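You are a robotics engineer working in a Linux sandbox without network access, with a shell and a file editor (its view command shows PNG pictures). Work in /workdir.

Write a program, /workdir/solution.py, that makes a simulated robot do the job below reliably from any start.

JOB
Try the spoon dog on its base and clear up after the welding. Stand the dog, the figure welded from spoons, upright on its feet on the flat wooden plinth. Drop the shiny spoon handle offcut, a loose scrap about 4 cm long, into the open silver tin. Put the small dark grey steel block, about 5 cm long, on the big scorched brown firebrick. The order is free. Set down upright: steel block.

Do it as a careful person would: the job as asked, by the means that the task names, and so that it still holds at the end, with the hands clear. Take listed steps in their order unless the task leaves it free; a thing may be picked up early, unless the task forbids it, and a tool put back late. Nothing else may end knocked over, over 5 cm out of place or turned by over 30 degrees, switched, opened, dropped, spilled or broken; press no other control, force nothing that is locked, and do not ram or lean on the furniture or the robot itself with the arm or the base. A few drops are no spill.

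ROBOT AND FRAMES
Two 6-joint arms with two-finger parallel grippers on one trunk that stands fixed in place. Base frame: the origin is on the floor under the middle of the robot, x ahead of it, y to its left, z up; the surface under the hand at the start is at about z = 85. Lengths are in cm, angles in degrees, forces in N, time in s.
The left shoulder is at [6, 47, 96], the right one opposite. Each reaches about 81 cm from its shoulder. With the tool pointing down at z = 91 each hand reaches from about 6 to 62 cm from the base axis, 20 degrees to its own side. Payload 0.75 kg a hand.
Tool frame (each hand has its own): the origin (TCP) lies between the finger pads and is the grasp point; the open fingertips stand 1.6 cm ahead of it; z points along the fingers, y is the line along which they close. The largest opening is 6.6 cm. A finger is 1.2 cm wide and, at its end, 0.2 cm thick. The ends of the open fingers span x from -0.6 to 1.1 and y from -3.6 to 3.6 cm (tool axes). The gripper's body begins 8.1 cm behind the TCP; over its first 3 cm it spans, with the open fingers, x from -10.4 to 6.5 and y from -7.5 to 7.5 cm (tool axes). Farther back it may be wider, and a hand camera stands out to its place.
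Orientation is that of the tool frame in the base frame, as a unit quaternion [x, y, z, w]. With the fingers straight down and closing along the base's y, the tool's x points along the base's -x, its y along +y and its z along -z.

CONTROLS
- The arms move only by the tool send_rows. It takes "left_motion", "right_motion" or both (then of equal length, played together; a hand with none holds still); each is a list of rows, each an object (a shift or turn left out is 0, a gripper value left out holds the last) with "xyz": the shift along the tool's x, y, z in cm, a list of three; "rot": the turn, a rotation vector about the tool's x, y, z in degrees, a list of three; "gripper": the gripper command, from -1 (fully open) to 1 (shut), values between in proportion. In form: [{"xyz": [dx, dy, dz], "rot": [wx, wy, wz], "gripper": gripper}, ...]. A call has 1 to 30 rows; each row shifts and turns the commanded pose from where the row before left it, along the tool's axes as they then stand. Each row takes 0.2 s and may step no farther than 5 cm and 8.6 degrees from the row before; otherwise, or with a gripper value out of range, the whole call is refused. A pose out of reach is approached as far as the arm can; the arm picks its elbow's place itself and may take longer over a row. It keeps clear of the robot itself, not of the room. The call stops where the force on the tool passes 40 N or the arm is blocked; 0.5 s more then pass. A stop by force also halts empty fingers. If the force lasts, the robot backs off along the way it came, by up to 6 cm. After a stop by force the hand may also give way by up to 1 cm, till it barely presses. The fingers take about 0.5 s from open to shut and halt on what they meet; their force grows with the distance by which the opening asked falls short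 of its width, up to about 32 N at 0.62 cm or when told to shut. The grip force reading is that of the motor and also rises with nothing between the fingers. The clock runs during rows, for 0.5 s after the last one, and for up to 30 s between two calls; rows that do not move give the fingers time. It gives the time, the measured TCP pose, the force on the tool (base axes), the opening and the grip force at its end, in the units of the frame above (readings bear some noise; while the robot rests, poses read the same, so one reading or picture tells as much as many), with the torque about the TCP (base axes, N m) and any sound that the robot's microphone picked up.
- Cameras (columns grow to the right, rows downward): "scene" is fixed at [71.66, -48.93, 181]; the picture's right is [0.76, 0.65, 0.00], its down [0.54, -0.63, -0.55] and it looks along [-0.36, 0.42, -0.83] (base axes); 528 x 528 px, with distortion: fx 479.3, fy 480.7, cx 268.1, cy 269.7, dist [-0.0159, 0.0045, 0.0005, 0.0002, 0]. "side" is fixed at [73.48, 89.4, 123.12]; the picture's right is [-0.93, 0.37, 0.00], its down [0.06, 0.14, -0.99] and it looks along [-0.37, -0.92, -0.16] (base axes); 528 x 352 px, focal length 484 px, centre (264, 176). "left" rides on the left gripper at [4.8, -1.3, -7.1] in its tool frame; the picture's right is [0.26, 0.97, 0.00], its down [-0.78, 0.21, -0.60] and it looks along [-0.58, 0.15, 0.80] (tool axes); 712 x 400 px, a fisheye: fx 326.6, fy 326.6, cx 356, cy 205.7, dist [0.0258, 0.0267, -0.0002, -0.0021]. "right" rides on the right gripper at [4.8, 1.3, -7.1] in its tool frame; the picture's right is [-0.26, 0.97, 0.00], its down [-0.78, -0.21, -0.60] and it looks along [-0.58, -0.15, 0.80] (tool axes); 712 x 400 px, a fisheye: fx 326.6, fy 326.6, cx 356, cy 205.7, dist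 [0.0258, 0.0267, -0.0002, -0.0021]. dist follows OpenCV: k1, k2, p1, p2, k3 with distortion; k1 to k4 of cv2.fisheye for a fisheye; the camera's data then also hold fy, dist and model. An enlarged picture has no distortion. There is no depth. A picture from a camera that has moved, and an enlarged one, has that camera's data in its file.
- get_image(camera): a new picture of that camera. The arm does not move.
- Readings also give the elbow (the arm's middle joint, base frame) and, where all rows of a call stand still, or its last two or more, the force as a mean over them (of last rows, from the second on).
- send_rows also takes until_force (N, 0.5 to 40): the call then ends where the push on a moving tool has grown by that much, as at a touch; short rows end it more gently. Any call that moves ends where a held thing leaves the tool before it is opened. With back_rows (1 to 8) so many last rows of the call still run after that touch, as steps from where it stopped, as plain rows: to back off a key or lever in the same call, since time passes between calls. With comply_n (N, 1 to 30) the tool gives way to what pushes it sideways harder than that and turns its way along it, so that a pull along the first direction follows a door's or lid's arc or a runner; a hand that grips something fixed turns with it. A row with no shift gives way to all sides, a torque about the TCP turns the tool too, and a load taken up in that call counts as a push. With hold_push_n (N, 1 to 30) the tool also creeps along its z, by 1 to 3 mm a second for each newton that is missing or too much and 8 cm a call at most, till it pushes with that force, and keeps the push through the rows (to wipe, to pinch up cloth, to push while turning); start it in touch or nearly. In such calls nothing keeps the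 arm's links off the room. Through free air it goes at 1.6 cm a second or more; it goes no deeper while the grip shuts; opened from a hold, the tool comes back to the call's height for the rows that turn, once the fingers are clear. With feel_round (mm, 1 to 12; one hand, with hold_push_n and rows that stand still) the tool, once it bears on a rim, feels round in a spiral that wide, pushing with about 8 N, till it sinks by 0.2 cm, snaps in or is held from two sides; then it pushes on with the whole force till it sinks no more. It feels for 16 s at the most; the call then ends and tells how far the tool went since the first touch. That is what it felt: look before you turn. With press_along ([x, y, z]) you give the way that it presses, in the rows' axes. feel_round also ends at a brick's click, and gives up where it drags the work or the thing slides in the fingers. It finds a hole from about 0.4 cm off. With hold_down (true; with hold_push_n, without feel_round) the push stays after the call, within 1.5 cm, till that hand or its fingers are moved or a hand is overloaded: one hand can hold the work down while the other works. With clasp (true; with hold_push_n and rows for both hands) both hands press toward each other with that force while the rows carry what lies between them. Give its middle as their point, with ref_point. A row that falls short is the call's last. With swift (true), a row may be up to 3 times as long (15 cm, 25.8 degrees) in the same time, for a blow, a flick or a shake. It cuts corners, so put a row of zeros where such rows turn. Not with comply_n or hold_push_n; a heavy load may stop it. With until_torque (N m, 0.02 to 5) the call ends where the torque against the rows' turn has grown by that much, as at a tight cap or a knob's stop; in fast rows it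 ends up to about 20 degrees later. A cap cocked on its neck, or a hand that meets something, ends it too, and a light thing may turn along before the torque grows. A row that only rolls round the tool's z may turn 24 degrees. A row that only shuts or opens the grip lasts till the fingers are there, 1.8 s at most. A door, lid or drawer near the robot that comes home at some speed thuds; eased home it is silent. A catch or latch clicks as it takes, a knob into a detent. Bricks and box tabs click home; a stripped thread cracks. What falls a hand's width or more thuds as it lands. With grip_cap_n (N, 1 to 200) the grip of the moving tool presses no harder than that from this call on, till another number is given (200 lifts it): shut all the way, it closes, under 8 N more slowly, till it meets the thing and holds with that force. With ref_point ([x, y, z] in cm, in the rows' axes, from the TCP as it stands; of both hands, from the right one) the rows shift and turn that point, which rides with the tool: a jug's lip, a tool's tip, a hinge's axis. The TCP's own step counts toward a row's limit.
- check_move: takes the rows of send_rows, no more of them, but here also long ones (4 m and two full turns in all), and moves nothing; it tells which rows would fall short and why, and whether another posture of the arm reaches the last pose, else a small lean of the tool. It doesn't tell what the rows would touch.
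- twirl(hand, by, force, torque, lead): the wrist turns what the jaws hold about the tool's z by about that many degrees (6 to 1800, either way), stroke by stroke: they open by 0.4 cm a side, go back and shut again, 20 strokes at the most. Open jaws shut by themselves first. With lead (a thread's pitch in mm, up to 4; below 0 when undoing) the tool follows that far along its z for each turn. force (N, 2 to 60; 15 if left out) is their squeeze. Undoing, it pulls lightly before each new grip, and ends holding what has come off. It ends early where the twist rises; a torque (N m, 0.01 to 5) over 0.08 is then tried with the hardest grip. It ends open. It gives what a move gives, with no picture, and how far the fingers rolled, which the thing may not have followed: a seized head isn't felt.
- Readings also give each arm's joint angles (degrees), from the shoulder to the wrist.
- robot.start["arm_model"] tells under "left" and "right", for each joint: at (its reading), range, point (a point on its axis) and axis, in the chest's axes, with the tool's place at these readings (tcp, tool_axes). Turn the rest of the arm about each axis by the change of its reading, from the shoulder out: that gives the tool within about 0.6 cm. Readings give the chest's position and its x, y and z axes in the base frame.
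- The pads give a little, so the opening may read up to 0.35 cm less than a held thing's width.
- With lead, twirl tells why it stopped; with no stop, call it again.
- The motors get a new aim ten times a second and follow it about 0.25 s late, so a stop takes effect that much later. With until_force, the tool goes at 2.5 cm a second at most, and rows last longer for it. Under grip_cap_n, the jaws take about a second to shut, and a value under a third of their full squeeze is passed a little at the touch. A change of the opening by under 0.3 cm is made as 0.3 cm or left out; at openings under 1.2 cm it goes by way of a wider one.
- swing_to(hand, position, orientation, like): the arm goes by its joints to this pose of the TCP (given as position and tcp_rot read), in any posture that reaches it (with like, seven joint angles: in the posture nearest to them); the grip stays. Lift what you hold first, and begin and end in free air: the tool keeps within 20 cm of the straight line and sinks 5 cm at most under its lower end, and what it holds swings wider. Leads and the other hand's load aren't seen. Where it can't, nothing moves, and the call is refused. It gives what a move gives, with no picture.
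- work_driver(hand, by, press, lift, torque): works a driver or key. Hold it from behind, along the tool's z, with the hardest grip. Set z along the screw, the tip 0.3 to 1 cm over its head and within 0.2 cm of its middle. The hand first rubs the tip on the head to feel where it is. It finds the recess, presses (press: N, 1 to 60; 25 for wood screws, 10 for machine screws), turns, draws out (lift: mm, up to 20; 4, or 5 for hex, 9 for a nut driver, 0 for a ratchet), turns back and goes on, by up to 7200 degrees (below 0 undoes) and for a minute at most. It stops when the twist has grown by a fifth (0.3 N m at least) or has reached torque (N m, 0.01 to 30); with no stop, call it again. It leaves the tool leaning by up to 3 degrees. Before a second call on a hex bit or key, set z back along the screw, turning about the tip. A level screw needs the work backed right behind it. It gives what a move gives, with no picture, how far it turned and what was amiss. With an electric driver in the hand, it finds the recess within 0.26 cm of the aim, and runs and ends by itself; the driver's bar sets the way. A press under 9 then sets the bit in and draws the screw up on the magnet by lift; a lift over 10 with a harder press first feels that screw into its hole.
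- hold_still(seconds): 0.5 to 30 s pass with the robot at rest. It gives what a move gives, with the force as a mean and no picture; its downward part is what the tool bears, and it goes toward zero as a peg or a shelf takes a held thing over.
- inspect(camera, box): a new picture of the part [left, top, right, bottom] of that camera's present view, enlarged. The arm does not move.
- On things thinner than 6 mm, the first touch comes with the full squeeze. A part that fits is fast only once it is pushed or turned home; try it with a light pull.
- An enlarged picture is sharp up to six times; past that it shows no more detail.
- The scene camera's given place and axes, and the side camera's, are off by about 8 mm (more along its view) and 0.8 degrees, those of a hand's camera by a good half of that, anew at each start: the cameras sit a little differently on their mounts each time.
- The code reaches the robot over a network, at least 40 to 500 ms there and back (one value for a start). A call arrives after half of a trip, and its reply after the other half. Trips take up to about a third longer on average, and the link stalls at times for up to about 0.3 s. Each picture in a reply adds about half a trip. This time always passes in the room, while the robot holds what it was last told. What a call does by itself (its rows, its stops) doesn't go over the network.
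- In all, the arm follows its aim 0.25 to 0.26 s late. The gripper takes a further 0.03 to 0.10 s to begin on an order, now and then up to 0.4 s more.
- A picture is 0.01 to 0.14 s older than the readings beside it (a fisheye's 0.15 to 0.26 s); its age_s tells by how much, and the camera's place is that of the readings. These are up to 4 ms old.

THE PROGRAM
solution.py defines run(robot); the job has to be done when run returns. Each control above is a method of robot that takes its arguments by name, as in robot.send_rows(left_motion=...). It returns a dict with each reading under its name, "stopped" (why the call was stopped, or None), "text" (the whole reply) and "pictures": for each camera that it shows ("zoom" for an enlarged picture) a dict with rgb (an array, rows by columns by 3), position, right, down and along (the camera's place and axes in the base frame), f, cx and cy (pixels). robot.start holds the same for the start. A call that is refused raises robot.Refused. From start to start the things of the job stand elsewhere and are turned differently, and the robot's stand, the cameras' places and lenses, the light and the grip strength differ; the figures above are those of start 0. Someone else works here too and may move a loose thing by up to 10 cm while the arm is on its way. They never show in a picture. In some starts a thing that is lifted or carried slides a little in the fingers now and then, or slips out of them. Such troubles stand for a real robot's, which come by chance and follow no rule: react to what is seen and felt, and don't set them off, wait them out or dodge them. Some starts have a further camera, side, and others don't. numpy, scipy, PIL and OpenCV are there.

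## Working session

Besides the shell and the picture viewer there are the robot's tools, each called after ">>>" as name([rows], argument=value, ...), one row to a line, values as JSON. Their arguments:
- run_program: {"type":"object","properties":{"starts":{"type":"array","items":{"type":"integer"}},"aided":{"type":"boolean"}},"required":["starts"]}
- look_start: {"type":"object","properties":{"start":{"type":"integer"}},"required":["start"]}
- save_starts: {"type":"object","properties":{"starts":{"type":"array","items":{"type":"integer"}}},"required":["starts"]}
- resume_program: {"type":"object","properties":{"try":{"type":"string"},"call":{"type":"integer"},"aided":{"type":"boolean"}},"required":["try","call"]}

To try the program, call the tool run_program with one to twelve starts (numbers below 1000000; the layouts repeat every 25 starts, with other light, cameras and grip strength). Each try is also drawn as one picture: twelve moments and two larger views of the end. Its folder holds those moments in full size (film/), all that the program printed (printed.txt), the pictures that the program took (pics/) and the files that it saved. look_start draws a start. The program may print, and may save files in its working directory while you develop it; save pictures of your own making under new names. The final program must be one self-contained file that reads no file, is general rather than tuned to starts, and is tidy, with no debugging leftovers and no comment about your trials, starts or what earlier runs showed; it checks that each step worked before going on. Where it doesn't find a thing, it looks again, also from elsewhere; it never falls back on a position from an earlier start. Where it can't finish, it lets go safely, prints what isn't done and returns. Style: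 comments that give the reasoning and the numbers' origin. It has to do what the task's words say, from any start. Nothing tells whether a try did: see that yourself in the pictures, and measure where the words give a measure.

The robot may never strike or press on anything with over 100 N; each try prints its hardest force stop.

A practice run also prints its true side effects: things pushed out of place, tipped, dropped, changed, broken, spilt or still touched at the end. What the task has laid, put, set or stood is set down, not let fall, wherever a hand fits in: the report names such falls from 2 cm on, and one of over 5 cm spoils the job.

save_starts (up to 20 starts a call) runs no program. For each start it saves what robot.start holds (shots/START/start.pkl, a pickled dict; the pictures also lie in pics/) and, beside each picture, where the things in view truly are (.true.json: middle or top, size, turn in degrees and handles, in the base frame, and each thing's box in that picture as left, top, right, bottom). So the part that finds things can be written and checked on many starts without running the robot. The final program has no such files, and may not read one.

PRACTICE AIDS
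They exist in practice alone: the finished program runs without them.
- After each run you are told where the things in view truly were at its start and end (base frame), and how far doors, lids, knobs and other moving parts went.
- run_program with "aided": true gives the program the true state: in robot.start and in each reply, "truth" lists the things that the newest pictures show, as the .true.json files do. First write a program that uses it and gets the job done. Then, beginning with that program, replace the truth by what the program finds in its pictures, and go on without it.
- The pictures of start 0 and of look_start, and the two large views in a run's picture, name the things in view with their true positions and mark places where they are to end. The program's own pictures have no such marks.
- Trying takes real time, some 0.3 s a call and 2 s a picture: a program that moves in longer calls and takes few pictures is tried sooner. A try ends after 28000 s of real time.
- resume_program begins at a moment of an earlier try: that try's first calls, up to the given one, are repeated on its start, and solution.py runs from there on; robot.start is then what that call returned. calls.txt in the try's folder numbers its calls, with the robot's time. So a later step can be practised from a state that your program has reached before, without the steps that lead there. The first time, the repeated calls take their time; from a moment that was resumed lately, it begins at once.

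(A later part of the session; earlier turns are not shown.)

>>> run_program(starts=[1060,1061,1062,1063,1064,1065,1066,1067,1068,1069,1070,1071])

```text
start 1060: the program ran to its end; ended at 240 s after 96 calls; force stops 0; side effects: none; picture: runs/059_start1060/film.png
truly, at the start (base frame, cm): spoon dog middle [43.6, 17.8, 96.2], turned -152.0 degrees; wooden plinth middle [38.5, -7.3, 88.2], turned -177.0 degrees; spoon handle offcut middle [30.4, 39.5, 87.5], turned -112.0 degrees; quench tin middle [74.1, 16.9, 90.7], turned 49.0 degrees; steel block middle [25.1, 24.5, 88.2], turned 163.0 degrees; scorched firebrick middle [41.9, 36.8, 88.5], turned -90.0 degrees; lamp arm middle [51.0, -50.4, 120.1], turned to 0.0 degrees (shut 0.0, open 35.0); earth clamp lever middle [26.3, 50.0, 89.8], turned to -1.0 degrees (shut 0.0, open 22.0); lamp button middle [48.6, -51.2, 86.6], slid to -0.0 (shut 0.0, open 0.4); welding plate middle [38.8, 14.7, 86.0], turned -90.0 degrees; earth clamp middle [26.3, 49.6, 86.2], turned -90.0 degrees; bent spoon leg middle [37.6, 59.5, 91.1], turned -110.0 degrees; bent spoon leg middle [32.9, 66.7, 91.1], turned -80.0 degrees; pliers middle [49.8, 56.1, 85.8], turned 90.0 degrees
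truly, at the end (base frame, cm): spoon dog middle [39.4, -5.5, 98.7], turned -162.0 degrees; wooden plinth middle [38.5, -7.3, 88.2], turned -177.0 degrees; spoon handle offcut middle [70.8, 15.7, 85.9], turned 86.0 degrees; quench tin middle [74.1, 16.9, 90.7], turned 49.0 degrees; steel block middle [44.0, 37.5, 91.1], turned -168.0 degrees; scorched firebrick middle [41.9, 36.8, 88.5], turned -90.0 degrees; earth clamp lever middle [26.3, 50.0, 89.8], turned to -1.0 degrees (shut 0.0, open 22.0); earth clamp middle [26.3, 49.6, 86.2], turned -90.0 degrees; lamp arm middle [51.0, -50.4, 120.1], turned to 0.0 degrees (shut 0.0, open 35.0); bent spoon leg middle [37.6, 59.5, 91.1], turned -110.0 degrees; bent spoon leg middle [32.9, 66.7, 91.1], turned -80.0 degrees; lamp button middle [48.6, -51.2, 86.6], slid to -0.0 (shut 0.0, open 0.4); pliers middle [49.8, 56.1, 85.8], turned 90.0 degrees
truly, parts that move: lamp arm turns from 0 (shut) to 35 (open) degrees: 0 at the start, 0 to 0 on the way, 0 at the end; earth clamp lever turns from 0 (shut) to 22 (open) degrees: -1 at the start, -1 to -1 on the way, -1 at the end; lamp button slides from 0 (shut) to 4 (open) mm: -0 at the start, -0 to -0 on the way, -0 at the end; lamp head turns from 0 (shut) to 60 (open) degrees: 0 at the start, 0 to 0 on the way, 0 at the end; top bench drawer slides from 0 (shut) to 380 (open) mm: 0 at the start, 0 to 0 on the way, 0 at the end; tape hook slides from 0 (shut) to 70 (open) mm: -0 at the start, -0 to -0 on the way, -0 at the end
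spoon dog to the plinth: done
steel block to the firebrick: done
offcut to the tin: done

start 1061: the program ran to its end; ended at 249 s after 97 calls; force stops 0; side effects: none; picture: runs/059_start1061/film.png
truly, at the start (base frame, cm): spoon dog middle [43.6, 17.8, 96.2], turned -152.0 degrees; wooden plinth middle [37.9, -2.4, 88.2], turned 3.0 degrees; spoon handle offcut middle [30.4, 39.5, 87.5], turned -112.0 degrees; quench tin middle [75.3, 24.2, 90.7], turned 86.0 degrees; steel block middle [27.4, 18.6, 88.2], turned 9.0 degrees; scorched firebrick middle [41.9, 36.8, 88.5], turned -90.0 degrees; lamp arm middle [51.0, -50.4, 120.1], turned to 0.0 degrees (shut 0.0, open 35.0); earth clamp lever middle [26.3, 50.0, 89.8], turned to -1.0 degrees (shut 0.0, open 22.0); welding plate middle [38.8, 14.7, 86.0], turned -90.0 degrees; earth clamp middle [26.3, 49.6, 86.2], turned -90.0 degrees; lamp button middle [48.6, -51.2, 86.6], slid to -0.0 (shut 0.0, open 0.4); bent spoon leg middle [37.6, 59.5, 91.1], turned -110.0 degrees; pliers middle [49.8, 56.1, 85.8], turned 90.0 degrees; bent spoon leg middle [32.9, 66.7, 91.1], turned -80.0 degrees; broken firebrick middle [59.9, 51.0, 86.5], turned -90.0 degrees
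truly, at the end (base frame, cm): spoon dog middle [38.8, -0.5, 98.7], turned -161.0 degrees; wooden plinth middle [37.9, -2.4, 88.2], turned 3.0 degrees; spoon handle offcut middle [72.8, 24.1, 85.9], turned 61.0 degrees; quench tin middle [75.3, 24.2, 90.7], turned 86.0 degrees; steel block middle [44.0, 37.7, 91.1], turned 46.0 degrees; scorched firebrick middle [41.9, 36.8, 88.5], turned -90.0 degrees; earth clamp lever middle [26.3, 50.0, 89.8], turned to -1.0 degrees (shut 0.0, open 22.0); earth clamp middle [26.3, 49.6, 86.2], turned -90.0 degrees; lamp arm middle [51.0, -50.4, 120.1], turned to 0.0 degrees (shut 0.0, open 35.0); bent spoon leg middle [37.6, 59.5, 91.1], turned -110.0 degrees; bent spoon leg middle [32.9, 66.7, 91.1], turned -80.0 degrees; lamp button middle [48.6, -51.2, 86.6], slid to -0.0 (shut 0.0, open 0.4); pliers middle [49.8, 56.1, 85.8], turned 90.0 degrees
truly, parts that move: lamp arm turns from 0 (shut) to 35 (open) degrees: 0 at the start, 0 to 0 on the way, 0 at the end; earth clamp lever turns from 0 (shut) to 22 (open) degrees: -1 at the start, -1 to -1 on the way, -1 at the end; lamp button slides from 0 (shut) to 4 (open) mm: -0 at the start, -0 to -0 on the way, -0 at the end; top bench drawer slides from 0 (shut) to 380 (open) mm: 0 at the start, 0 to 0 on the way, 0 at the end; lamp head turns from 0 (shut) to 60 (open) degrees: 0 at the start, 0 to 0 on the way, 0 at the end; tape hook slides from 0 (shut) to 70 (open) mm: -0 at the start, -0 to -0 on the way, -0 at the end
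spoon dog to the plinth: done
steel block to the firebrick: done
offcut to the tin: done

start 1062: the program ran to its end; ended at 356 s after 138 calls; force stops 0; side effects: none; picture: runs/059_start1062/film.png
truly, at the start (base frame, cm): spoon dog middle [43.6, -12.2, 96.2], turned -152.0 degrees; wooden plinth middle [38.5, -37.5, 88.2], turned 9.0 degrees; spoon handle offcut middle [30.4, 9.5, 87.5], turned -112.0 degrees; quench tin middle [71.5, -19.4, 90.7], turned 23.0 degrees; steel block middle [26.5, -7.6, 88.2], turned 2.0 degrees; scorched firebrick middle [41.9, 6.8, 88.5], turned -90.0 degrees; bent spoon leg middle [32.9, 36.7, 91.1], turned -80.0 degrees; teaspoon middle [31.5, 51.0, 85.4], turned -90.0 degrees; teaspoon middle [39.9, 48.5, 85.4], turned -93.0 degrees; welding plate middle [38.7, -15.3, 86.0], turned -90.0 degrees; bent spoon leg middle [37.6, 29.5, 91.1], turned -110.0 degrees; teaspoon middle [44.7, 48.0, 85.4], turned -86.0 degrees; spoon handle middle [34.2, 62.5, 85.4], turned to 0.0 degrees (shut 0.0, open 90.0); spoon handle middle [39.2, 61.5, 85.4], turned to 0.0 degrees (shut 0.0, open 90.0); spoon handle middle [44.8, 61.5, 85.4], turned to 0.0 degrees (shut 0.0, open 90.0); earth clamp lever middle [26.3, 20.0, 89.8], turned to -1.0 degrees (shut 0.0, open 22.0)
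truly, at the end (base frame, cm): spoon dog middle [39.7, -37.1, 98.7], turned -169.0 degrees; wooden plinth middle [38.5, -37.5, 88.2], turned 9.0 degrees; spoon handle offcut middle [69.1, -22.3, 85.9], turned 139.0 degrees; quench tin middle [71.5, -19.4, 90.7], turned 23.0 degrees; steel block middle [43.8, 7.6, 91.1], turned 15.0 degrees; scorched firebrick middle [41.9, 6.8, 88.5], turned -90.0 degrees; bent spoon leg middle [32.9, 36.7, 91.1], turned -80.0 degrees; teaspoon middle [31.5, 51.0, 85.4], turned -90.0 degrees; teaspoon middle [39.9, 48.5, 85.4], turned -93.0 degrees; bent spoon leg middle [37.6, 29.5, 91.1], turned -110.0 degrees; spoon handle middle [34.2, 62.5, 85.4], turned to 0.0 degrees (shut 0.0, open 90.0); earth clamp lever middle [26.3, 20.0, 89.8], turned to -1.0 degrees (shut 0.0, open 22.0); teaspoon middle [44.7, 48.0, 85.4], turned -86.0 degrees; spoon handle middle [39.2, 61.5, 85.4], turned to 0.0 degrees (shut 0.0, open 90.0); earth clamp middle [26.3, 19.6, 86.2], turned -90.0 degrees; spoon handle middle [44.8, 61.5, 85.4], turned to 0.0 degrees (shut 0.0, open 90.0)
truly, parts that move: spoon handle turns from 0 (shut) to 90 (open) degrees: 0 at the start, 0 to 0 on the way, 0 at the end; spoon handle turns from 0 (shut) to 90 (open) degrees: 0 at the start, 0 to 0 on the way, 0 at the end; spoon handle turns from 0 (shut) to 90 (open) degrees: 0 at the start, 0 to 0 on the way, 0 at the end; earth clamp lever turns from 0 (shut) to 22 (open) degrees: -1 at the start, -1.1 to -1 on the way, -1 at the end; lamp head turns from 0 (shut) to 60 (open) degrees: 0 at the start, 0 to 0 on the way, 0 at the end; lamp arm turns from 0 (shut) to 35 (open) degrees: 0 at the start, 0 to 0 on the way, 0 at the end; top bench drawer slides from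 0 (shut) to 380 (open) mm: 0 at the start, 0 to 0 on the way, 0 at the end; spoon handle turns from 0 (shut) to 90 (open) degrees: 0 at the start, 0 to 0 on the way, 0 at the end
the spoon dog is not where it was
the steel block is not where it should be
spoon dog to the plinth: done
steel block to the firebrick: done
offcut to the tin: done

start 1063: the program ran to its end; ended at 226 s after 96 calls; force stops 0; side effects: none; picture: runs/059_start1063/film.png
truly, at the start (base frame, cm): spoon dog middle [43.6, -12.2, 96.2], turned -152.0 degrees; wooden plinth middle [36.6, -36.8, 88.2], turned 18.0 degrees; spoon handle offcut middle [30.4, 9.5, 87.5], turned -112.0 degrees; quench tin middle [70.1, -13.3, 90.7], turned -136.0 degrees; steel block middle [26.5, -14.3, 88.2], turned -42.0 degrees; scorched firebrick middle [41.9, 6.8, 88.5], turned -90.0 degrees; bent spoon leg middle [32.9, 36.7, 91.1], turned -80.0 degrees; teaspoon middle [31.5, 51.0, 85.4], turned -90.0 degrees; welding plate middle [38.7, -15.3, 86.0], turned -90.0 degrees; teaspoon middle [39.9, 48.5, 85.4], turned -93.0 degrees; bent spoon leg middle [37.6, 29.5, 91.1], turned -110.0 degrees; teaspoon middle [44.7, 48.0, 85.4], turned -86.0 degrees; spoon handle middle [34.2, 62.5, 85.4], turned to 0.0 degrees (shut 0.0, open 90.0); spoon handle middle [39.2, 61.5, 85.4], turned to 0.0 degrees (shut 0.0, open 90.0); spoon handle middle [44.8, 61.5, 85.4], turned to 0.0 degrees (shut 0.0, open 90.0); earth clamp lever middle [26.3, 20.0, 89.8], turned to -1.0 degrees (shut 0.0, open 22.0)
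truly, at the end (base frame, cm): spoon dog middle [37.4, -36.3, 98.7], turned -161.0 degrees; wooden plinth middle [36.6, -36.8, 88.2], turned 18.0 degrees; spoon handle offcut middle [67.6, -15.1, 85.9], turned -67.0 degrees; quench tin middle [70.1, -13.3, 90.7], turned -136.0 degrees; steel block middle [42.3, 6.3, 91.1], turned 166.0 degrees; scorched firebrick middle [41.9, 6.8, 88.5], turned -90.0 degrees; bent spoon leg middle [32.9, 36.7, 91.1], turned -80.0 degrees; teaspoon middle [31.5, 51.0, 85.4], turned -90.0 degrees; teaspoon middle [39.9, 48.5, 85.4], turned -93.0 degrees; bent spoon leg middle [37.6, 29.5, 91.1], turned -110.0 degrees; spoon handle middle [34.2, 62.5, 85.4], turned to 0.0 degrees (shut 0.0, open 90.0); earth clamp lever middle [26.3, 20.0, 89.8], turned to -1.0 degrees (shut 0.0, open 22.0); teaspoon middle [44.7, 48.0, 85.4], turned -86.0 degrees; spoon handle middle [39.2, 61.5, 85.4], turned to 0.0 degrees (shut 0.0, open 90.0); earth clamp middle [26.3, 19.6, 86.2], turned -90.0 degrees; spoon handle middle [44.8, 61.5, 85.4], turned to 0.0 degrees (shut 0.0, open 90.0)
truly, parts that move: spoon handle turns from 0 (shut) to 90 (open) degrees: 0 at the start, 0 to 0 on the way, 0 at the end; spoon handle turns from 0 (shut) to 90 (open) degrees: 0 at the start, 0 to 0 on the way, 0 at the end; spoon handle turns from 0 (shut) to 90 (open) degrees: 0 at the start, 0 to 0 on the way, 0 at the end; earth clamp lever turns from 0 (shut) to 22 (open) degrees: -1 at the start, -1.1 to -1 on the way, -1 at the end; lamp head turns from 0 (shut) to 60 (open) degrees: 0 at the start, 0 to 0 on the way, 0 at the end; lamp arm turns from 0 (shut) to 35 (open) degrees: 0 at the start, 0 to 0 on the way, 0 at the end; spoon handle turns from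 0 (shut) to 90 (open) degrees: 0 at the start, 0 to 0 on the way, 0 at the end; tape hook slides from 0 (shut) to 70 (open) mm: -0 at the start, -0 to -0 on the way, -0 at the end
spoon dog to the plinth: done
steel block to the firebrick: done
offcut to the tin: done

start 1064: the program ran to its end; ended at 238 s after 96 calls; force stops 0; side effects: none; picture: runs/059_start1064/film.png
truly, at the start (base frame, cm): spoon dog middle [48.6, 12.8, 96.2], turned -152.0 degrees; wooden plinth middle [38.6, -12.2, 88.2], turned 166.0 degrees; spoon handle offcut middle [35.4, 34.5, 87.5], turned -112.0 degrees; quench tin middle [73.8, 18.2, 90.7], turned -126.0 degrees; steel block middle [31.3, 10.5, 88.2], turned -131.0 degrees; scorched firebrick middle [46.9, 31.8, 88.5], turned -90.0 degrees; lamp arm middle [56.0, -55.4, 120.1], turned to 0.0 degrees (shut 0.0, open 35.0); earth clamp lever middle [31.3, 45.0, 89.8], turned to -1.0 degrees (shut 0.0, open 22.0); earth clamp middle [31.3, 44.6, 86.2], turned -90.0 degrees; bent spoon leg middle [42.6, 54.5, 91.1], turned -110.0 degrees; lamp button middle [53.6, -56.2, 86.6], slid to -0.0 (shut 0.0, open 0.4); welding plate middle [43.8, 9.7, 86.0], turned -90.0 degrees; bent spoon leg middle [37.9, 61.7, 91.1], turned -80.0 degrees; pliers middle [54.8, 51.1, 85.8], turned 90.0 degrees
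truly, at the end (base frame, cm): spoon dog middle [39.6, -10.6, 98.7], turned -179.0 degrees; wooden plinth middle [38.6, -12.2, 88.2], turned 166.0 degrees; spoon handle offcut middle [71.6, 20.6, 85.9], turned 28.0 degrees; quench tin middle [73.8, 18.2, 90.7], turned -126.0 degrees; steel block middle [48.8, 32.4, 91.1], turned -91.0 degrees; scorched firebrick middle [46.9, 31.8, 88.5], turned -90.0 degrees; earth clamp lever middle [31.3, 45.0, 89.8], turned to -1.0 degrees (shut 0.0, open 22.0); earth clamp middle [31.3, 44.6, 86.2], turned -90.0 degrees; bent spoon leg middle [42.6, 54.5, 91.1], turned -110.0 degrees; bent spoon leg middle [37.9, 61.7, 91.1], turned -80.0 degrees; lamp arm middle [56.0, -55.4, 120.1], turned to 0.0 degrees (shut 0.0, open 35.0); lamp button middle [53.6, -56.2, 86.6], slid to -0.0 (shut 0.0, open 0.4); pliers middle [54.8, 51.1, 85.8], turned 90.0 degrees; teaspoon middle [44.9, 73.5, 85.4], turned -93.0 degrees
truly, parts that move: lamp arm turns from 0 (shut) to 35 (open) degrees: 0 at the start, 0 to 0 on the way, 0 at the end; earth clamp lever turns from 0 (shut) to 22 (open) degrees: -1 at the start, -1 to -1 on the way, -1 at the end; lamp button slides from 0 (shut) to 4 (open) mm: -0 at the start, -0 to -0 on the way, -0 at the end; lamp head turns from 0 (shut) to 60 (open) degrees: 0 at the start, 0 to 0 on the way, 0 at the end; top bench drawer slides from 0 (shut) to 380 (open) mm: 0 at the start, 0 to 0 on the way, 0 at the end; tape hook slides from 0 (shut) to 70 (open) mm: -0 at the start, -0 to -0 on the way, -0 at the end
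spoon dog to the plinth: done
steel block to the firebrick: done
offcut to the tin: done

start 1065: the program ran to its end; ended at 255 s after 98 calls; force stops 0; side effects: none; picture: runs/059_start1065/film.png
truly, at the start (base frame, cm): spoon dog middle [43.6, 7.8, 96.2], turned -152.0 degrees; wooden plinth middle [35.7, -16.0, 88.2], turned -165.0 degrees; spoon handle offcut middle [30.4, 29.5, 87.5], turned -112.0 degrees; quench tin middle [65.3, 8.4, 90.7], turned 113.0 degrees; steel block middle [25.6, 10.2, 88.2], turned 31.0 degrees; scorched firebrick middle [41.9, 26.8, 88.5], turned -90.0 degrees; lamp arm middle [51.0, -60.4, 120.1], turned to 0.0 degrees (shut 0.0, open 35.0); earth clamp lever middle [26.3, 40.0, 89.8], turned to -1.0 degrees (shut 0.0, open 22.0); earth clamp middle [26.3, 39.6, 86.2], turned -90.0 degrees; bent spoon leg middle [37.6, 49.5, 91.1], turned -110.0 degrees; lamp button middle [48.6, -61.2, 86.6], slid to -0.0 (shut 0.0, open 0.4); bent spoon leg middle [32.9, 56.7, 91.1], turned -80.0 degrees; welding plate middle [38.8, 4.7, 86.0], turned -90.0 degrees; pliers middle [49.8, 46.1, 85.8], turned 90.0 degrees
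truly, at the end (base frame, cm): spoon dog middle [36.5, -15.5, 98.7], turned -164.0 degrees; wooden plinth middle [35.7, -16.0, 88.2], turned -165.0 degrees; spoon handle offcut middle [63.7, 10.9, 85.9], turned -157.0 degrees; quench tin middle [65.3, 8.4, 90.7], turned 113.0 degrees; steel block middle [44.0, 27.4, 91.1], turned 90.0 degrees; scorched firebrick middle [41.9, 26.8, 88.5], turned -90.0 degrees; earth clamp lever middle [26.3, 40.0, 89.8], turned to -1.0 degrees (shut 0.0, open 22.0); bent spoon leg middle [32.9, 56.7, 91.1], turned -80.0 degrees; bent spoon leg middle [37.6, 49.5, 91.1], turned -110.0 degrees; earth clamp middle [26.3, 39.6, 86.2], turned -90.0 degrees; lamp arm middle [51.0, -60.4, 120.1], turned to 0.0 degrees (shut 0.0, open 35.0); pliers middle [49.8, 46.1, 85.8], turned 90.0 degrees; teaspoon middle [39.9, 68.5, 85.4], turned -93.0 degrees; lamp button middle [48.6, -61.2, 86.6], slid to -0.0 (shut 0.0, open 0.4); teaspoon middle [44.6, 68.0, 85.4], turned -86.0 degrees
truly, parts that move: lamp arm turns from 0 (shut) to 35 (open) degrees: 0 at the start, 0 to 0 on the way, 0 at the end; earth clamp lever turns from 0 (shut) to 22 (open) degrees: -1 at the start, -1.1 to -1 on the way, -1 at the end; lamp button slides from 0 (shut) to 4 (open) mm: -0 at the start, -0 to -0 on the way, -0 at the end; lamp head turns from 0 (shut) to 60 (open) degrees: 0 at the start, 0 to 0 on the way, 0 at the end; top bench drawer slides from 0 (shut) to 380 (open) mm: 0 at the start, 0 to 0 on the way, 0 at the end; tape hook slides from 0 (shut) to 70 (open) mm: -0 at the start, -0 to -0 on the way, -0 at the end
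the steel block is not where it was
spoon dog to the plinth: done
steel block to the firebrick: done
offcut to the tin: done

start 1066: the program ran to its end; ended at 234 s after 97 calls; force stops 0; side effects: none; picture: runs/059_start1066/film.png
truly, at the start (base frame, cm): spoon dog middle [43.6, -12.2, 96.2], turned -152.0 degrees; wooden plinth middle [37.6, -32.2, 88.2], turned 6.0 degrees; spoon handle offcut middle [30.4, 9.5, 87.5], turned -112.0 degrees; quench tin middle [73.2, -21.7, 90.7], turned -67.0 degrees; steel block middle [25.3, -11.4, 88.2], turned -53.0 degrees; scorched firebrick middle [41.9, 6.8, 88.5], turned -90.0 degrees; bent spoon leg middle [32.9, 36.7, 91.1], turned -80.0 degrees; teaspoon middle [31.5, 51.0, 85.4], turned -90.0 degrees; welding plate middle [38.8, -15.3, 86.0], turned -90.0 degrees; teaspoon middle [39.9, 48.5, 85.4], turned -93.0 degrees; bent spoon leg middle [37.6, 29.5, 91.1], turned -110.0 degrees; teaspoon middle [44.6, 48.0, 85.4], turned -86.0 degrees; spoon handle middle [34.1, 62.5, 85.4], turned to 0.0 degrees (shut 0.0, open 90.0); spoon handle middle [39.2, 61.5, 85.4], turned to 0.0 degrees (shut 0.0, open 90.0); spoon handle middle [44.8, 61.5, 85.4], turned to 0.0 degrees (shut 0.0, open 90.0); earth clamp lever middle [26.3, 20.0, 89.8], turned to -1.0 degrees (shut 0.0, open 22.0)
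truly, at the end (base frame, cm): spoon dog middle [38.4, -32.0, 98.7], turned -174.0 degrees; wooden plinth middle [37.6, -32.2, 88.2], turned 6.0 degrees; spoon handle offcut middle [71.9, -23.5, 85.9], turned -42.0 degrees; quench tin middle [73.2, -21.7, 90.7], turned -67.0 degrees; steel block middle [43.9, 5.9, 91.1], turned -45.0 degrees; scorched firebrick middle [41.9, 6.8, 88.5], turned -90.0 degrees; bent spoon leg middle [32.9, 36.7, 91.1], turned -80.0 degrees; teaspoon middle [31.5, 51.0, 85.4], turned -90.0 degrees; teaspoon middle [39.9, 48.5, 85.4], turned -93.0 degrees; bent spoon leg middle [37.6, 29.5, 91.1], turned -110.0 degrees; spoon handle middle [34.1, 62.5, 85.4], turned to 0.0 degrees (shut 0.0, open 90.0); teaspoon middle [44.6, 48.0, 85.4], turned -86.0 degrees; earth clamp lever middle [26.3, 20.0, 89.8], turned to -1.0 degrees (shut 0.0, open 22.0); spoon handle middle [39.2, 61.5, 85.4], turned to 0.0 degrees (shut 0.0, open 90.0); earth clamp middle [26.3, 19.6, 86.2], turned -90.0 degrees; spoon handle middle [44.8, 61.5, 85.4], turned to 0.0 degrees (shut 0.0, open 90.0)
truly, parts that move: spoon handle turns from 0 (shut) to 90 (open) degrees: 0 at the start, 0 to 0 on the way, 0 at the end; spoon handle turns from 0 (shut) to 90 (open) degrees: 0 at the start, 0 to 0 on the way, 0 at the end; spoon handle turns from 0 (shut) to 90 (open) degrees: 0 at the start, 0 to 0 on the way, 0 at the end; earth clamp lever turns from 0 (shut) to 22 (open) degrees: -1 at the start, -1 to -1 on the way, -1 at the end; lamp arm turns from 0 (shut) to 35 (open) degrees: 0 at the start, 0 to 0 on the way, 0 at the end; spoon handle turns from 0 (shut) to 90 (open) degrees: 0 at the start, 0 to 0 on the way, 0 at the end
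spoon dog to the plinth: done
steel block to the firebrick: done
offcut to the tin: done

start 1067: the program ran to its end; ended at 297 s after 122 calls; force stops 0; side effects: steel block tipped; picture: runs/059_start1067/film.png
truly, at the start (base frame, cm): spoon dog middle [48.6, -17.2, 96.2], turned -152.0 degrees; wooden plinth middle [44.1, -40.0, 88.2], turned 7.0 degrees; spoon handle offcut middle [35.4, 4.5, 87.5], turned -112.0 degrees; quench tin middle [72.0, -27.9, 90.7], turned 87.0 degrees; steel block middle [29.8, -6.6, 88.2], turned 152.0 degrees; scorched firebrick middle [46.9, 1.8, 88.5], turned -90.0 degrees; teaspoon middle [36.5, 46.0, 85.4], turned -90.0 degrees; welding plate middle [43.8, -20.3, 86.0], turned -90.0 degrees; bent spoon leg middle [37.9, 31.7, 91.1], turned -80.0 degrees; spoon handle middle [39.1, 57.5, 85.4], turned to 0.0 degrees (shut 0.0, open 90.0); teaspoon middle [44.9, 43.5, 85.4], turned -93.0 degrees; spoon handle middle [44.2, 56.5, 85.4], turned to 0.0 degrees (shut 0.0, open 90.0); teaspoon middle [49.6, 43.0, 85.4], turned -86.0 degrees; spoon handle middle [49.8, 56.5, 85.4], turned to 0.0 degrees (shut 0.0, open 90.0); bent spoon leg middle [42.6, 24.5, 91.1], turned -110.0 degrees; tablespoon middle [39.0, 68.4, 85.5], turned -89.0 degrees
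truly, at the end (base frame, cm): spoon dog middle [45.0, -39.7, 98.7], turned -172.0 degrees; wooden plinth middle [44.1, -40.0, 88.2], turned 7.0 degrees; spoon handle offcut middle [72.8, -26.0, 85.9], turned 66.0 degrees; quench tin middle [72.0, -27.9, 90.7], turned 87.0 degrees; steel block middle [38.2, -5.0, 88.0], turned -47.0 degrees; scorched firebrick middle [46.9, 1.8, 88.5], turned -90.0 degrees; teaspoon middle [36.5, 46.0, 85.4], turned -90.0 degrees; bent spoon leg middle [37.9, 31.7, 91.1], turned -80.0 degrees; spoon handle middle [39.1, 57.5, 85.4], turned to 0.0 degrees (shut 0.0, open 90.0); teaspoon middle [44.9, 43.5, 85.4], turned -93.0 degrees; spoon handle middle [44.2, 56.5, 85.4], turned to 0.0 degrees (shut 0.0, open 90.0); teaspoon middle [49.6, 43.0, 85.4], turned -86.0 degrees; bent spoon leg middle [42.6, 24.5, 91.1], turned -110.0 degrees; tablespoon middle [39.0, 68.4, 85.5], turned -89.0 degrees; spoon handle middle [49.8, 56.5, 85.4], turned to 0.0 degrees (shut 0.0, open 90.0); earth clamp lever middle [31.3, 15.0, 89.8], turned to -1.0 degrees (shut 0.0, open 22.0)
truly, parts that move: spoon handle turns from 0 (shut) to 90 (open) degrees: 0 at the start, 0 to 0 on the way, 0 at the end; spoon handle turns from 0 (shut) to 90 (open) degrees: 0 at the start, 0 to 0 on the way, 0 at the end; spoon handle turns from 0 (shut) to 90 (open) degrees: 0 at the start, 0 to 0 on the way, 0 at the end; earth clamp lever turns from 0 (shut) to 22 (open) degrees: -1 at the start, -1.1 to -1 on the way, -1 at the end; lamp head turns from 0 (shut) to 60 (open) degrees: 0 at the start, 0 to 0 on the way, 0 at the end; spoon handle turns from 0 (shut) to 90 (open) degrees: 0 at the start, 0 to 0 on the way, 0 at the end
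the steel block is not where it should be
no hand can take the steel block to the firebrick
no hand can take the steel block to the firebrick
spoon dog to the plinth: done
steel block to the firebrick: NOT done
offcut to the tin: done

start 1068: the program ran to its end; ended at 238 s after 90 calls; force stops 0; side effects: none; picture: runs/059_start1068/film.png
truly, at the start (base frame, cm): spoon dog middle [43.6, 12.8, 96.2], turned -152.0 degrees; wooden plinth middle [35.5, -8.8, 88.2], turned -172.0 degrees; spoon handle offcut middle [30.4, 34.5, 87.5], turned -112.0 degrees; quench tin middle [66.5, 8.5, 90.7], turned 170.0 degrees; steel block middle [25.7, 14.1, 88.2], turned -101.0 degrees; scorched firebrick middle [41.9, 31.8, 88.5], turned -90.0 degrees; lamp arm middle [51.0, -55.4, 120.1], turned to 0.0 degrees (shut 0.0, open 35.0); earth clamp lever middle [26.3, 45.0, 89.8], turned to -1.0 degrees (shut 0.0, open 22.0); earth clamp middle [26.3, 44.6, 86.2], turned -90.0 degrees; welding plate middle [38.8, 9.7, 86.0], turned -90.0 degrees; lamp button middle [48.6, -56.2, 86.6], slid to -0.0 (shut 0.0, open 0.4); bent spoon leg middle [37.6, 54.5, 91.1], turned -110.0 degrees; bent spoon leg middle [32.9, 61.7, 91.1], turned -80.0 degrees; pliers middle [49.8, 51.1, 85.8], turned 90.0 degrees; broken firebrick middle [59.9, 46.0, 86.5], turned -90.0 degrees
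truly, at the end (base frame, cm): spoon dog middle [36.3, -8.3, 98.7], turned -175.0 degrees; wooden plinth middle [35.5, -8.8, 88.2], turned -172.0 degrees; spoon handle offcut middle [68.7, 8.4, 85.9], turned -132.0 degrees; quench tin middle [66.5, 8.5, 90.7], turned 170.0 degrees; steel block middle [43.9, 32.4, 91.1], turned -61.0 degrees; scorched firebrick middle [41.9, 31.8, 88.5], turned -90.0 degrees; earth clamp lever middle [26.3, 45.0, 89.8], turned to -1.0 degrees (shut 0.0, open 22.0); bent spoon leg middle [37.6, 54.5, 91.1], turned -110.0 degrees; earth clamp middle [26.3, 44.6, 86.2], turned -90.0 degrees; bent spoon leg middle [32.9, 61.7, 91.1], turned -80.0 degrees; lamp arm middle [51.0, -55.4, 120.1], turned to 0.0 degrees (shut 0.0, open 35.0); lamp button middle [48.6, -56.2, 86.6], slid to -0.0 (shut 0.0, open 0.4); pliers middle [49.8, 51.1, 85.8], turned 90.0 degrees; broken firebrick middle [59.9, 46.0, 86.5], turned -90.0 degrees
truly, parts that move: lamp arm turns from 0 (shut) to 35 (open) degrees: 0 at the start, 0 to 0 on the way, 0 at the end; earth clamp lever turns from 0 (shut) to 22 (open) degrees: -1 at the start, -1 to -1 on the way, -1 at the end; lamp button slides from 0 (shut) to 4 (open) mm: -0 at the start, -0 to -0 on the way, -0 at the end; lamp head turns from 0 (shut) to 60 (open) degrees: 0 at the start, 0 to 0 on the way, 0 at the end; top bench drawer slides from 0 (shut) to 380 (open) mm: 0 at the start, 0 to 0 on the way, 0 at the end
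spoon dog to the plinth: done
steel block to the firebrick: done
offcut to the tin: done

start 1069: the program ran to its end; ended at 393 s after 150 calls; force stops 0; side effects: none; picture: runs/059_start1069/film.png
truly, at the start (base frame, cm): spoon dog middle [43.6, -12.2, 96.2], turned -152.0 degrees; wooden plinth middle [34.4, -31.5, 88.2], turned -175.0 degrees; spoon handle offcut middle [30.4, 9.5, 87.5], turned -112.0 degrees; quench tin middle [72.9, -20.3, 90.7], turned -173.0 degrees; steel block middle [26.8, -11.7, 88.2], turned 175.0 degrees; scorched firebrick middle [41.9, 6.8, 88.5], turned -90.0 degrees; bent spoon leg middle [32.9, 36.7, 91.1], turned -80.0 degrees; teaspoon middle [31.5, 51.0, 85.4], turned -90.0 degrees; welding plate middle [38.7, -15.3, 86.0], turned -90.0 degrees; teaspoon middle [39.9, 48.5, 85.4], turned -93.0 degrees; bent spoon leg middle [37.6, 29.5, 91.1], turned -110.0 degrees; teaspoon middle [44.7, 48.0, 85.4], turned -86.0 degrees; spoon handle middle [34.2, 62.5, 85.4], turned to 0.0 degrees (shut 0.0, open 90.0); spoon handle middle [39.2, 61.5, 85.4], turned to 0.0 degrees (shut 0.0, open 90.0); spoon handle middle [44.8, 61.5, 85.4], turned to 0.0 degrees (shut 0.0, open 90.0); earth clamp lever middle [26.3, 20.0, 89.8], turned to -1.0 degrees (shut 0.0, open 22.0)
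truly, at the end (base frame, cm): spoon dog middle [35.3, -31.2, 98.7], turned -174.0 degrees; wooden plinth middle [34.4, -31.5, 88.2], turned -175.0 degrees; spoon handle offcut middle [72.9, -20.5, 85.9], turned 64.0 degrees; quench tin middle [72.9, -20.3, 90.7], turned -173.0 degrees; steel block middle [43.8, 7.3, 91.1], turned 180.0 degrees; scorched firebrick middle [41.9, 6.8, 88.5], turned -90.0 degrees; bent spoon leg middle [32.9, 36.7, 91.1], turned -80.0 degrees; teaspoon middle [31.5, 51.0, 85.4], turned -90.0 degrees; teaspoon middle [39.9, 48.5, 85.4], turned -93.0 degrees; bent spoon leg middle [37.6, 29.5, 91.1], turned -110.0 degrees; spoon handle middle [34.2, 62.5, 85.4], turned to 0.0 degrees (shut 0.0, open 90.0); teaspoon middle [44.7, 48.0, 85.4], turned -86.0 degrees; spoon handle middle [39.2, 61.5, 85.4], turned to 0.0 degrees (shut 0.0, open 90.0); earth clamp lever middle [26.3, 20.0, 89.8], turned to -1.0 degrees (shut 0.0, open 22.0); spoon handle middle [44.8, 61.5, 85.4], turned to 0.0 degrees (shut 0.0, open 90.0); earth clamp middle [26.3, 19.5, 86.2], turned -90.0 degrees
truly, parts that move: spoon handle turns from 0 (shut) to 90 (open) degrees: 0 at the start, 0 to 0 on the way, 0 at the end; spoon handle turns from 0 (shut) to 90 (open) degrees: 0 at the start, 0 to 0 on the way, 0 at the end; spoon handle turns from 0 (shut) to 90 (open) degrees: 0 at the start, 0 to 0 on the way, 0 at the end; earth clamp lever turns from 0 (shut) to 22 (open) degrees: -1 at the start, -1.1 to -1 on the way, -1 at the end; lamp head turns from 0 (shut) to 60 (open) degrees: 0 at the start, 0 to 0 on the way, 0 at the end; lamp arm turns from 0 (shut) to 35 (open) degrees: 0 at the start, 0 to 0 on the way, 0 at the end; top bench drawer slides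 from 0 (shut) to 380 (open) mm: 0 at the start, 0 to 0 on the way, 0 at the end; spoon handle turns from 0 (shut) to 90 (open) degrees: 0 at the start, 0 to 0 on the way, 0 at the end
no hand can take the offcut to the tin
spoon dog to the plinth: done
steel block to the firebrick: done
offcut to the tin: done

start 1070: the program ran to its end; ended at 223 s after 97 calls; force stops 0; side effects: none; picture: runs/059_start1070/film.png
truly, at the start (base frame, cm): spoon dog middle [43.6, 7.8, 96.2], turned -152.0 degrees; wooden plinth middle [39.9, -17.9, 88.2], turned -173.0 degrees; spoon handle offcut middle [30.4, 29.5, 87.5], turned -112.0 degrees; quench tin middle [67.2, 8.8, 90.7], turned 103.0 degrees; steel block middle [28.0, 17.0, 88.2], turned -90.0 degrees; scorched firebrick middle [41.9, 26.8, 88.5], turned -90.0 degrees; lamp arm middle [51.0, -60.4, 120.1], turned to 0.0 degrees (shut 0.0, open 35.0); earth clamp lever middle [26.3, 40.0, 89.8], turned to -1.0 degrees (shut 0.0, open 22.0); earth clamp middle [26.3, 39.6, 86.2], turned -90.0 degrees; welding plate middle [38.8, 4.7, 86.0], turned -90.0 degrees; lamp button middle [48.6, -61.2, 86.6], slid to -0.0 (shut 0.0, open 0.4); bent spoon leg middle [37.6, 49.5, 91.1], turned -110.0 degrees; bent spoon leg middle [32.9, 56.7, 91.1], turned -80.0 degrees; pliers middle [49.8, 46.1, 85.8], turned 90.0 degrees
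truly, at the end (base frame, cm): spoon dog middle [40.5, -17.5, 98.7], turned -175.0 degrees; wooden plinth middle [39.9, -17.9, 88.2], turned -173.0 degrees; spoon handle offcut middle [66.6, 11.3, 85.9], turned 167.0 degrees; quench tin middle [67.2, 8.8, 90.7], turned 103.0 degrees; steel block middle [43.7, 27.3, 91.1], turned -59.0 degrees; scorched firebrick middle [41.9, 26.8, 88.5], turned -90.0 degrees; earth clamp lever middle [26.3, 40.0, 89.8], turned to -1.0 degrees (shut 0.0, open 22.0); bent spoon leg middle [32.9, 56.7, 91.1], turned -80.0 degrees; bent spoon leg middle [37.6, 49.5, 91.1], turned -110.0 degrees; earth clamp middle [26.3, 39.6, 86.2], turned -90.0 degrees; lamp arm middle [51.0, -60.4, 120.1], turned to 0.0 degrees (shut 0.0, open 35.0); pliers middle [49.8, 46.1, 85.8], turned 90.0 degrees; lamp button middle [48.6, -61.2, 86.6], slid to -0.0 (shut 0.0, open 0.4)
truly, parts that move: lamp arm turns from 0 (shut) to 35 (open) degrees: 0 at the start, 0 to 0 on the way, 0 at the end; earth clamp lever turns from 0 (shut) to 22 (open) degrees: -1 at the start, -1 to -1 on the way, -1 at the end; lamp button slides from 0 (shut) to 4 (open) mm: -0 at the start, -0 to -0 on the way, -0 at the end; lamp head turns from 0 (shut) to 60 (open) degrees: 0 at the start, 0 to 0 on the way, 0 at the end; top bench drawer slides from 0 (shut) to 380 (open) mm: 0 at the start, 0 to 0 on the way, 0 at the end; tape hook slides from 0 (shut) to 70 (open) mm: -0 at the start, -0 to -0 on the way, -0 at the end
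spoon dog to the plinth: done
steel block to the firebrick: done
offcut to the tin: done

start 1071: the program ran to its end; ended at 283 s after 106 calls; force stops 0; side effects: none; picture: runs/059_start1071/film.png
truly, at the start (base frame, cm): spoon dog middle [43.6, -12.2, 96.2], turned -152.0 degrees; wooden plinth middle [39.7, -32.3, 88.2], turned 172.0 degrees; spoon handle offcut middle [30.4, 9.5, 87.5], turned -112.0 degrees; quench tin middle [73.0, -19.1, 90.7], turned -56.0 degrees; steel block middle [27.5, -6.8, 88.2], turned 17.0 degrees; scorched firebrick middle [41.9, 6.8, 88.5], turned -90.0 degrees; bent spoon leg middle [32.9, 36.7, 91.1], turned -80.0 degrees; welding plate middle [38.7, -15.3, 86.0], turned -90.0 degrees; teaspoon middle [31.5, 51.0, 85.4], turned -90.0 degrees; teaspoon middle [39.9, 48.5, 85.4], turned -93.0 degrees; bent spoon leg middle [37.6, 29.5, 91.1], turned -110.0 degrees; teaspoon middle [44.7, 48.0, 85.4], turned -86.0 degrees; spoon handle middle [34.2, 62.5, 85.4], turned to 0.0 degrees (shut 0.0, open 90.0); spoon handle middle [39.2, 61.5, 85.4], turned to 0.0 degrees (shut 0.0, open 90.0); spoon handle middle [44.8, 61.5, 85.4], turned to 0.0 degrees (shut 0.0, open 90.0); earth clamp lever middle [26.3, 20.0, 89.8], turned to -1.0 degrees (shut 0.0, open 22.0)
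truly, at the end (base frame, cm): spoon dog middle [40.8, -32.2, 98.7], turned 174.0 degrees; wooden plinth middle [39.7, -32.3, 88.2], turned 172.0 degrees; spoon handle offcut middle [70.3, -21.0, 85.9], turned 132.0 degrees; quench tin middle [73.0, -19.1, 90.7], turned -56.0 degrees; steel block middle [43.7, 7.3, 91.1], turned 26.0 degrees; scorched firebrick middle [41.9, 6.8, 88.5], turned -90.0 degrees; bent spoon leg middle [32.9, 36.7, 91.1], turned -80.0 degrees; teaspoon middle [31.5, 51.0, 85.4], turned -90.0 degrees; teaspoon middle [39.9, 48.5, 85.4], turned -93.0 degrees; spoon handle middle [34.2, 62.5, 85.4], turned to 0.0 degrees (shut 0.0, open 90.0); bent spoon leg middle [37.6, 29.5, 91.1], turned -110.0 degrees; spoon handle middle [39.2, 61.5, 85.4], turned to 0.0 degrees (shut 0.0, open 90.0); teaspoon middle [44.7, 48.0, 85.4], turned -86.0 degrees; earth clamp lever middle [26.3, 20.0, 89.8], turned to -1.0 degrees (shut 0.0, open 22.0); spoon handle middle [44.8, 61.5, 85.4], turned to 0.0 degrees (shut 0.0, open 90.0); earth clamp middle [26.3, 19.5, 86.2], turned -90.0 degrees
truly, parts that move: spoon handle turns from 0 (shut) to 90 (open) degrees: 0 at the start, 0 to 0 on the way, 0 at the end; spoon handle turns from 0 (shut) to 90 (open) degrees: 0 at the start, 0 to 0 on the way, 0 at the end; spoon handle turns from 0 (shut) to 90 (open) degrees: 0 at the start, 0 to 0 on the way, 0 at the end; earth clamp lever turns from 0 (shut) to 22 (open) degrees: -1 at the start, -1.1 to -1 on the way, -1 at the end; lamp head turns from 0 (shut) to 60 (open) degrees: 0 at the start, 0 to 0 on the way, 0 at the end; lamp arm turns from 0 (shut) to 35 (open) degrees: 0 at the start, 0 to 0 on the way, 0 at the end; top bench drawer slides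 from 0 (shut) to 380 (open) mm: 0 at the start, 0 to 0 on the way, 0 at the end; spoon handle turns from 0 (shut) to 90 (open) degrees: 0 at the start, 0 to 0 on the way, 0 at the end
the steel block is not where it was
spoon dog to the plinth: done
steel block to the firebrick: done
offcut to the tin: done
```

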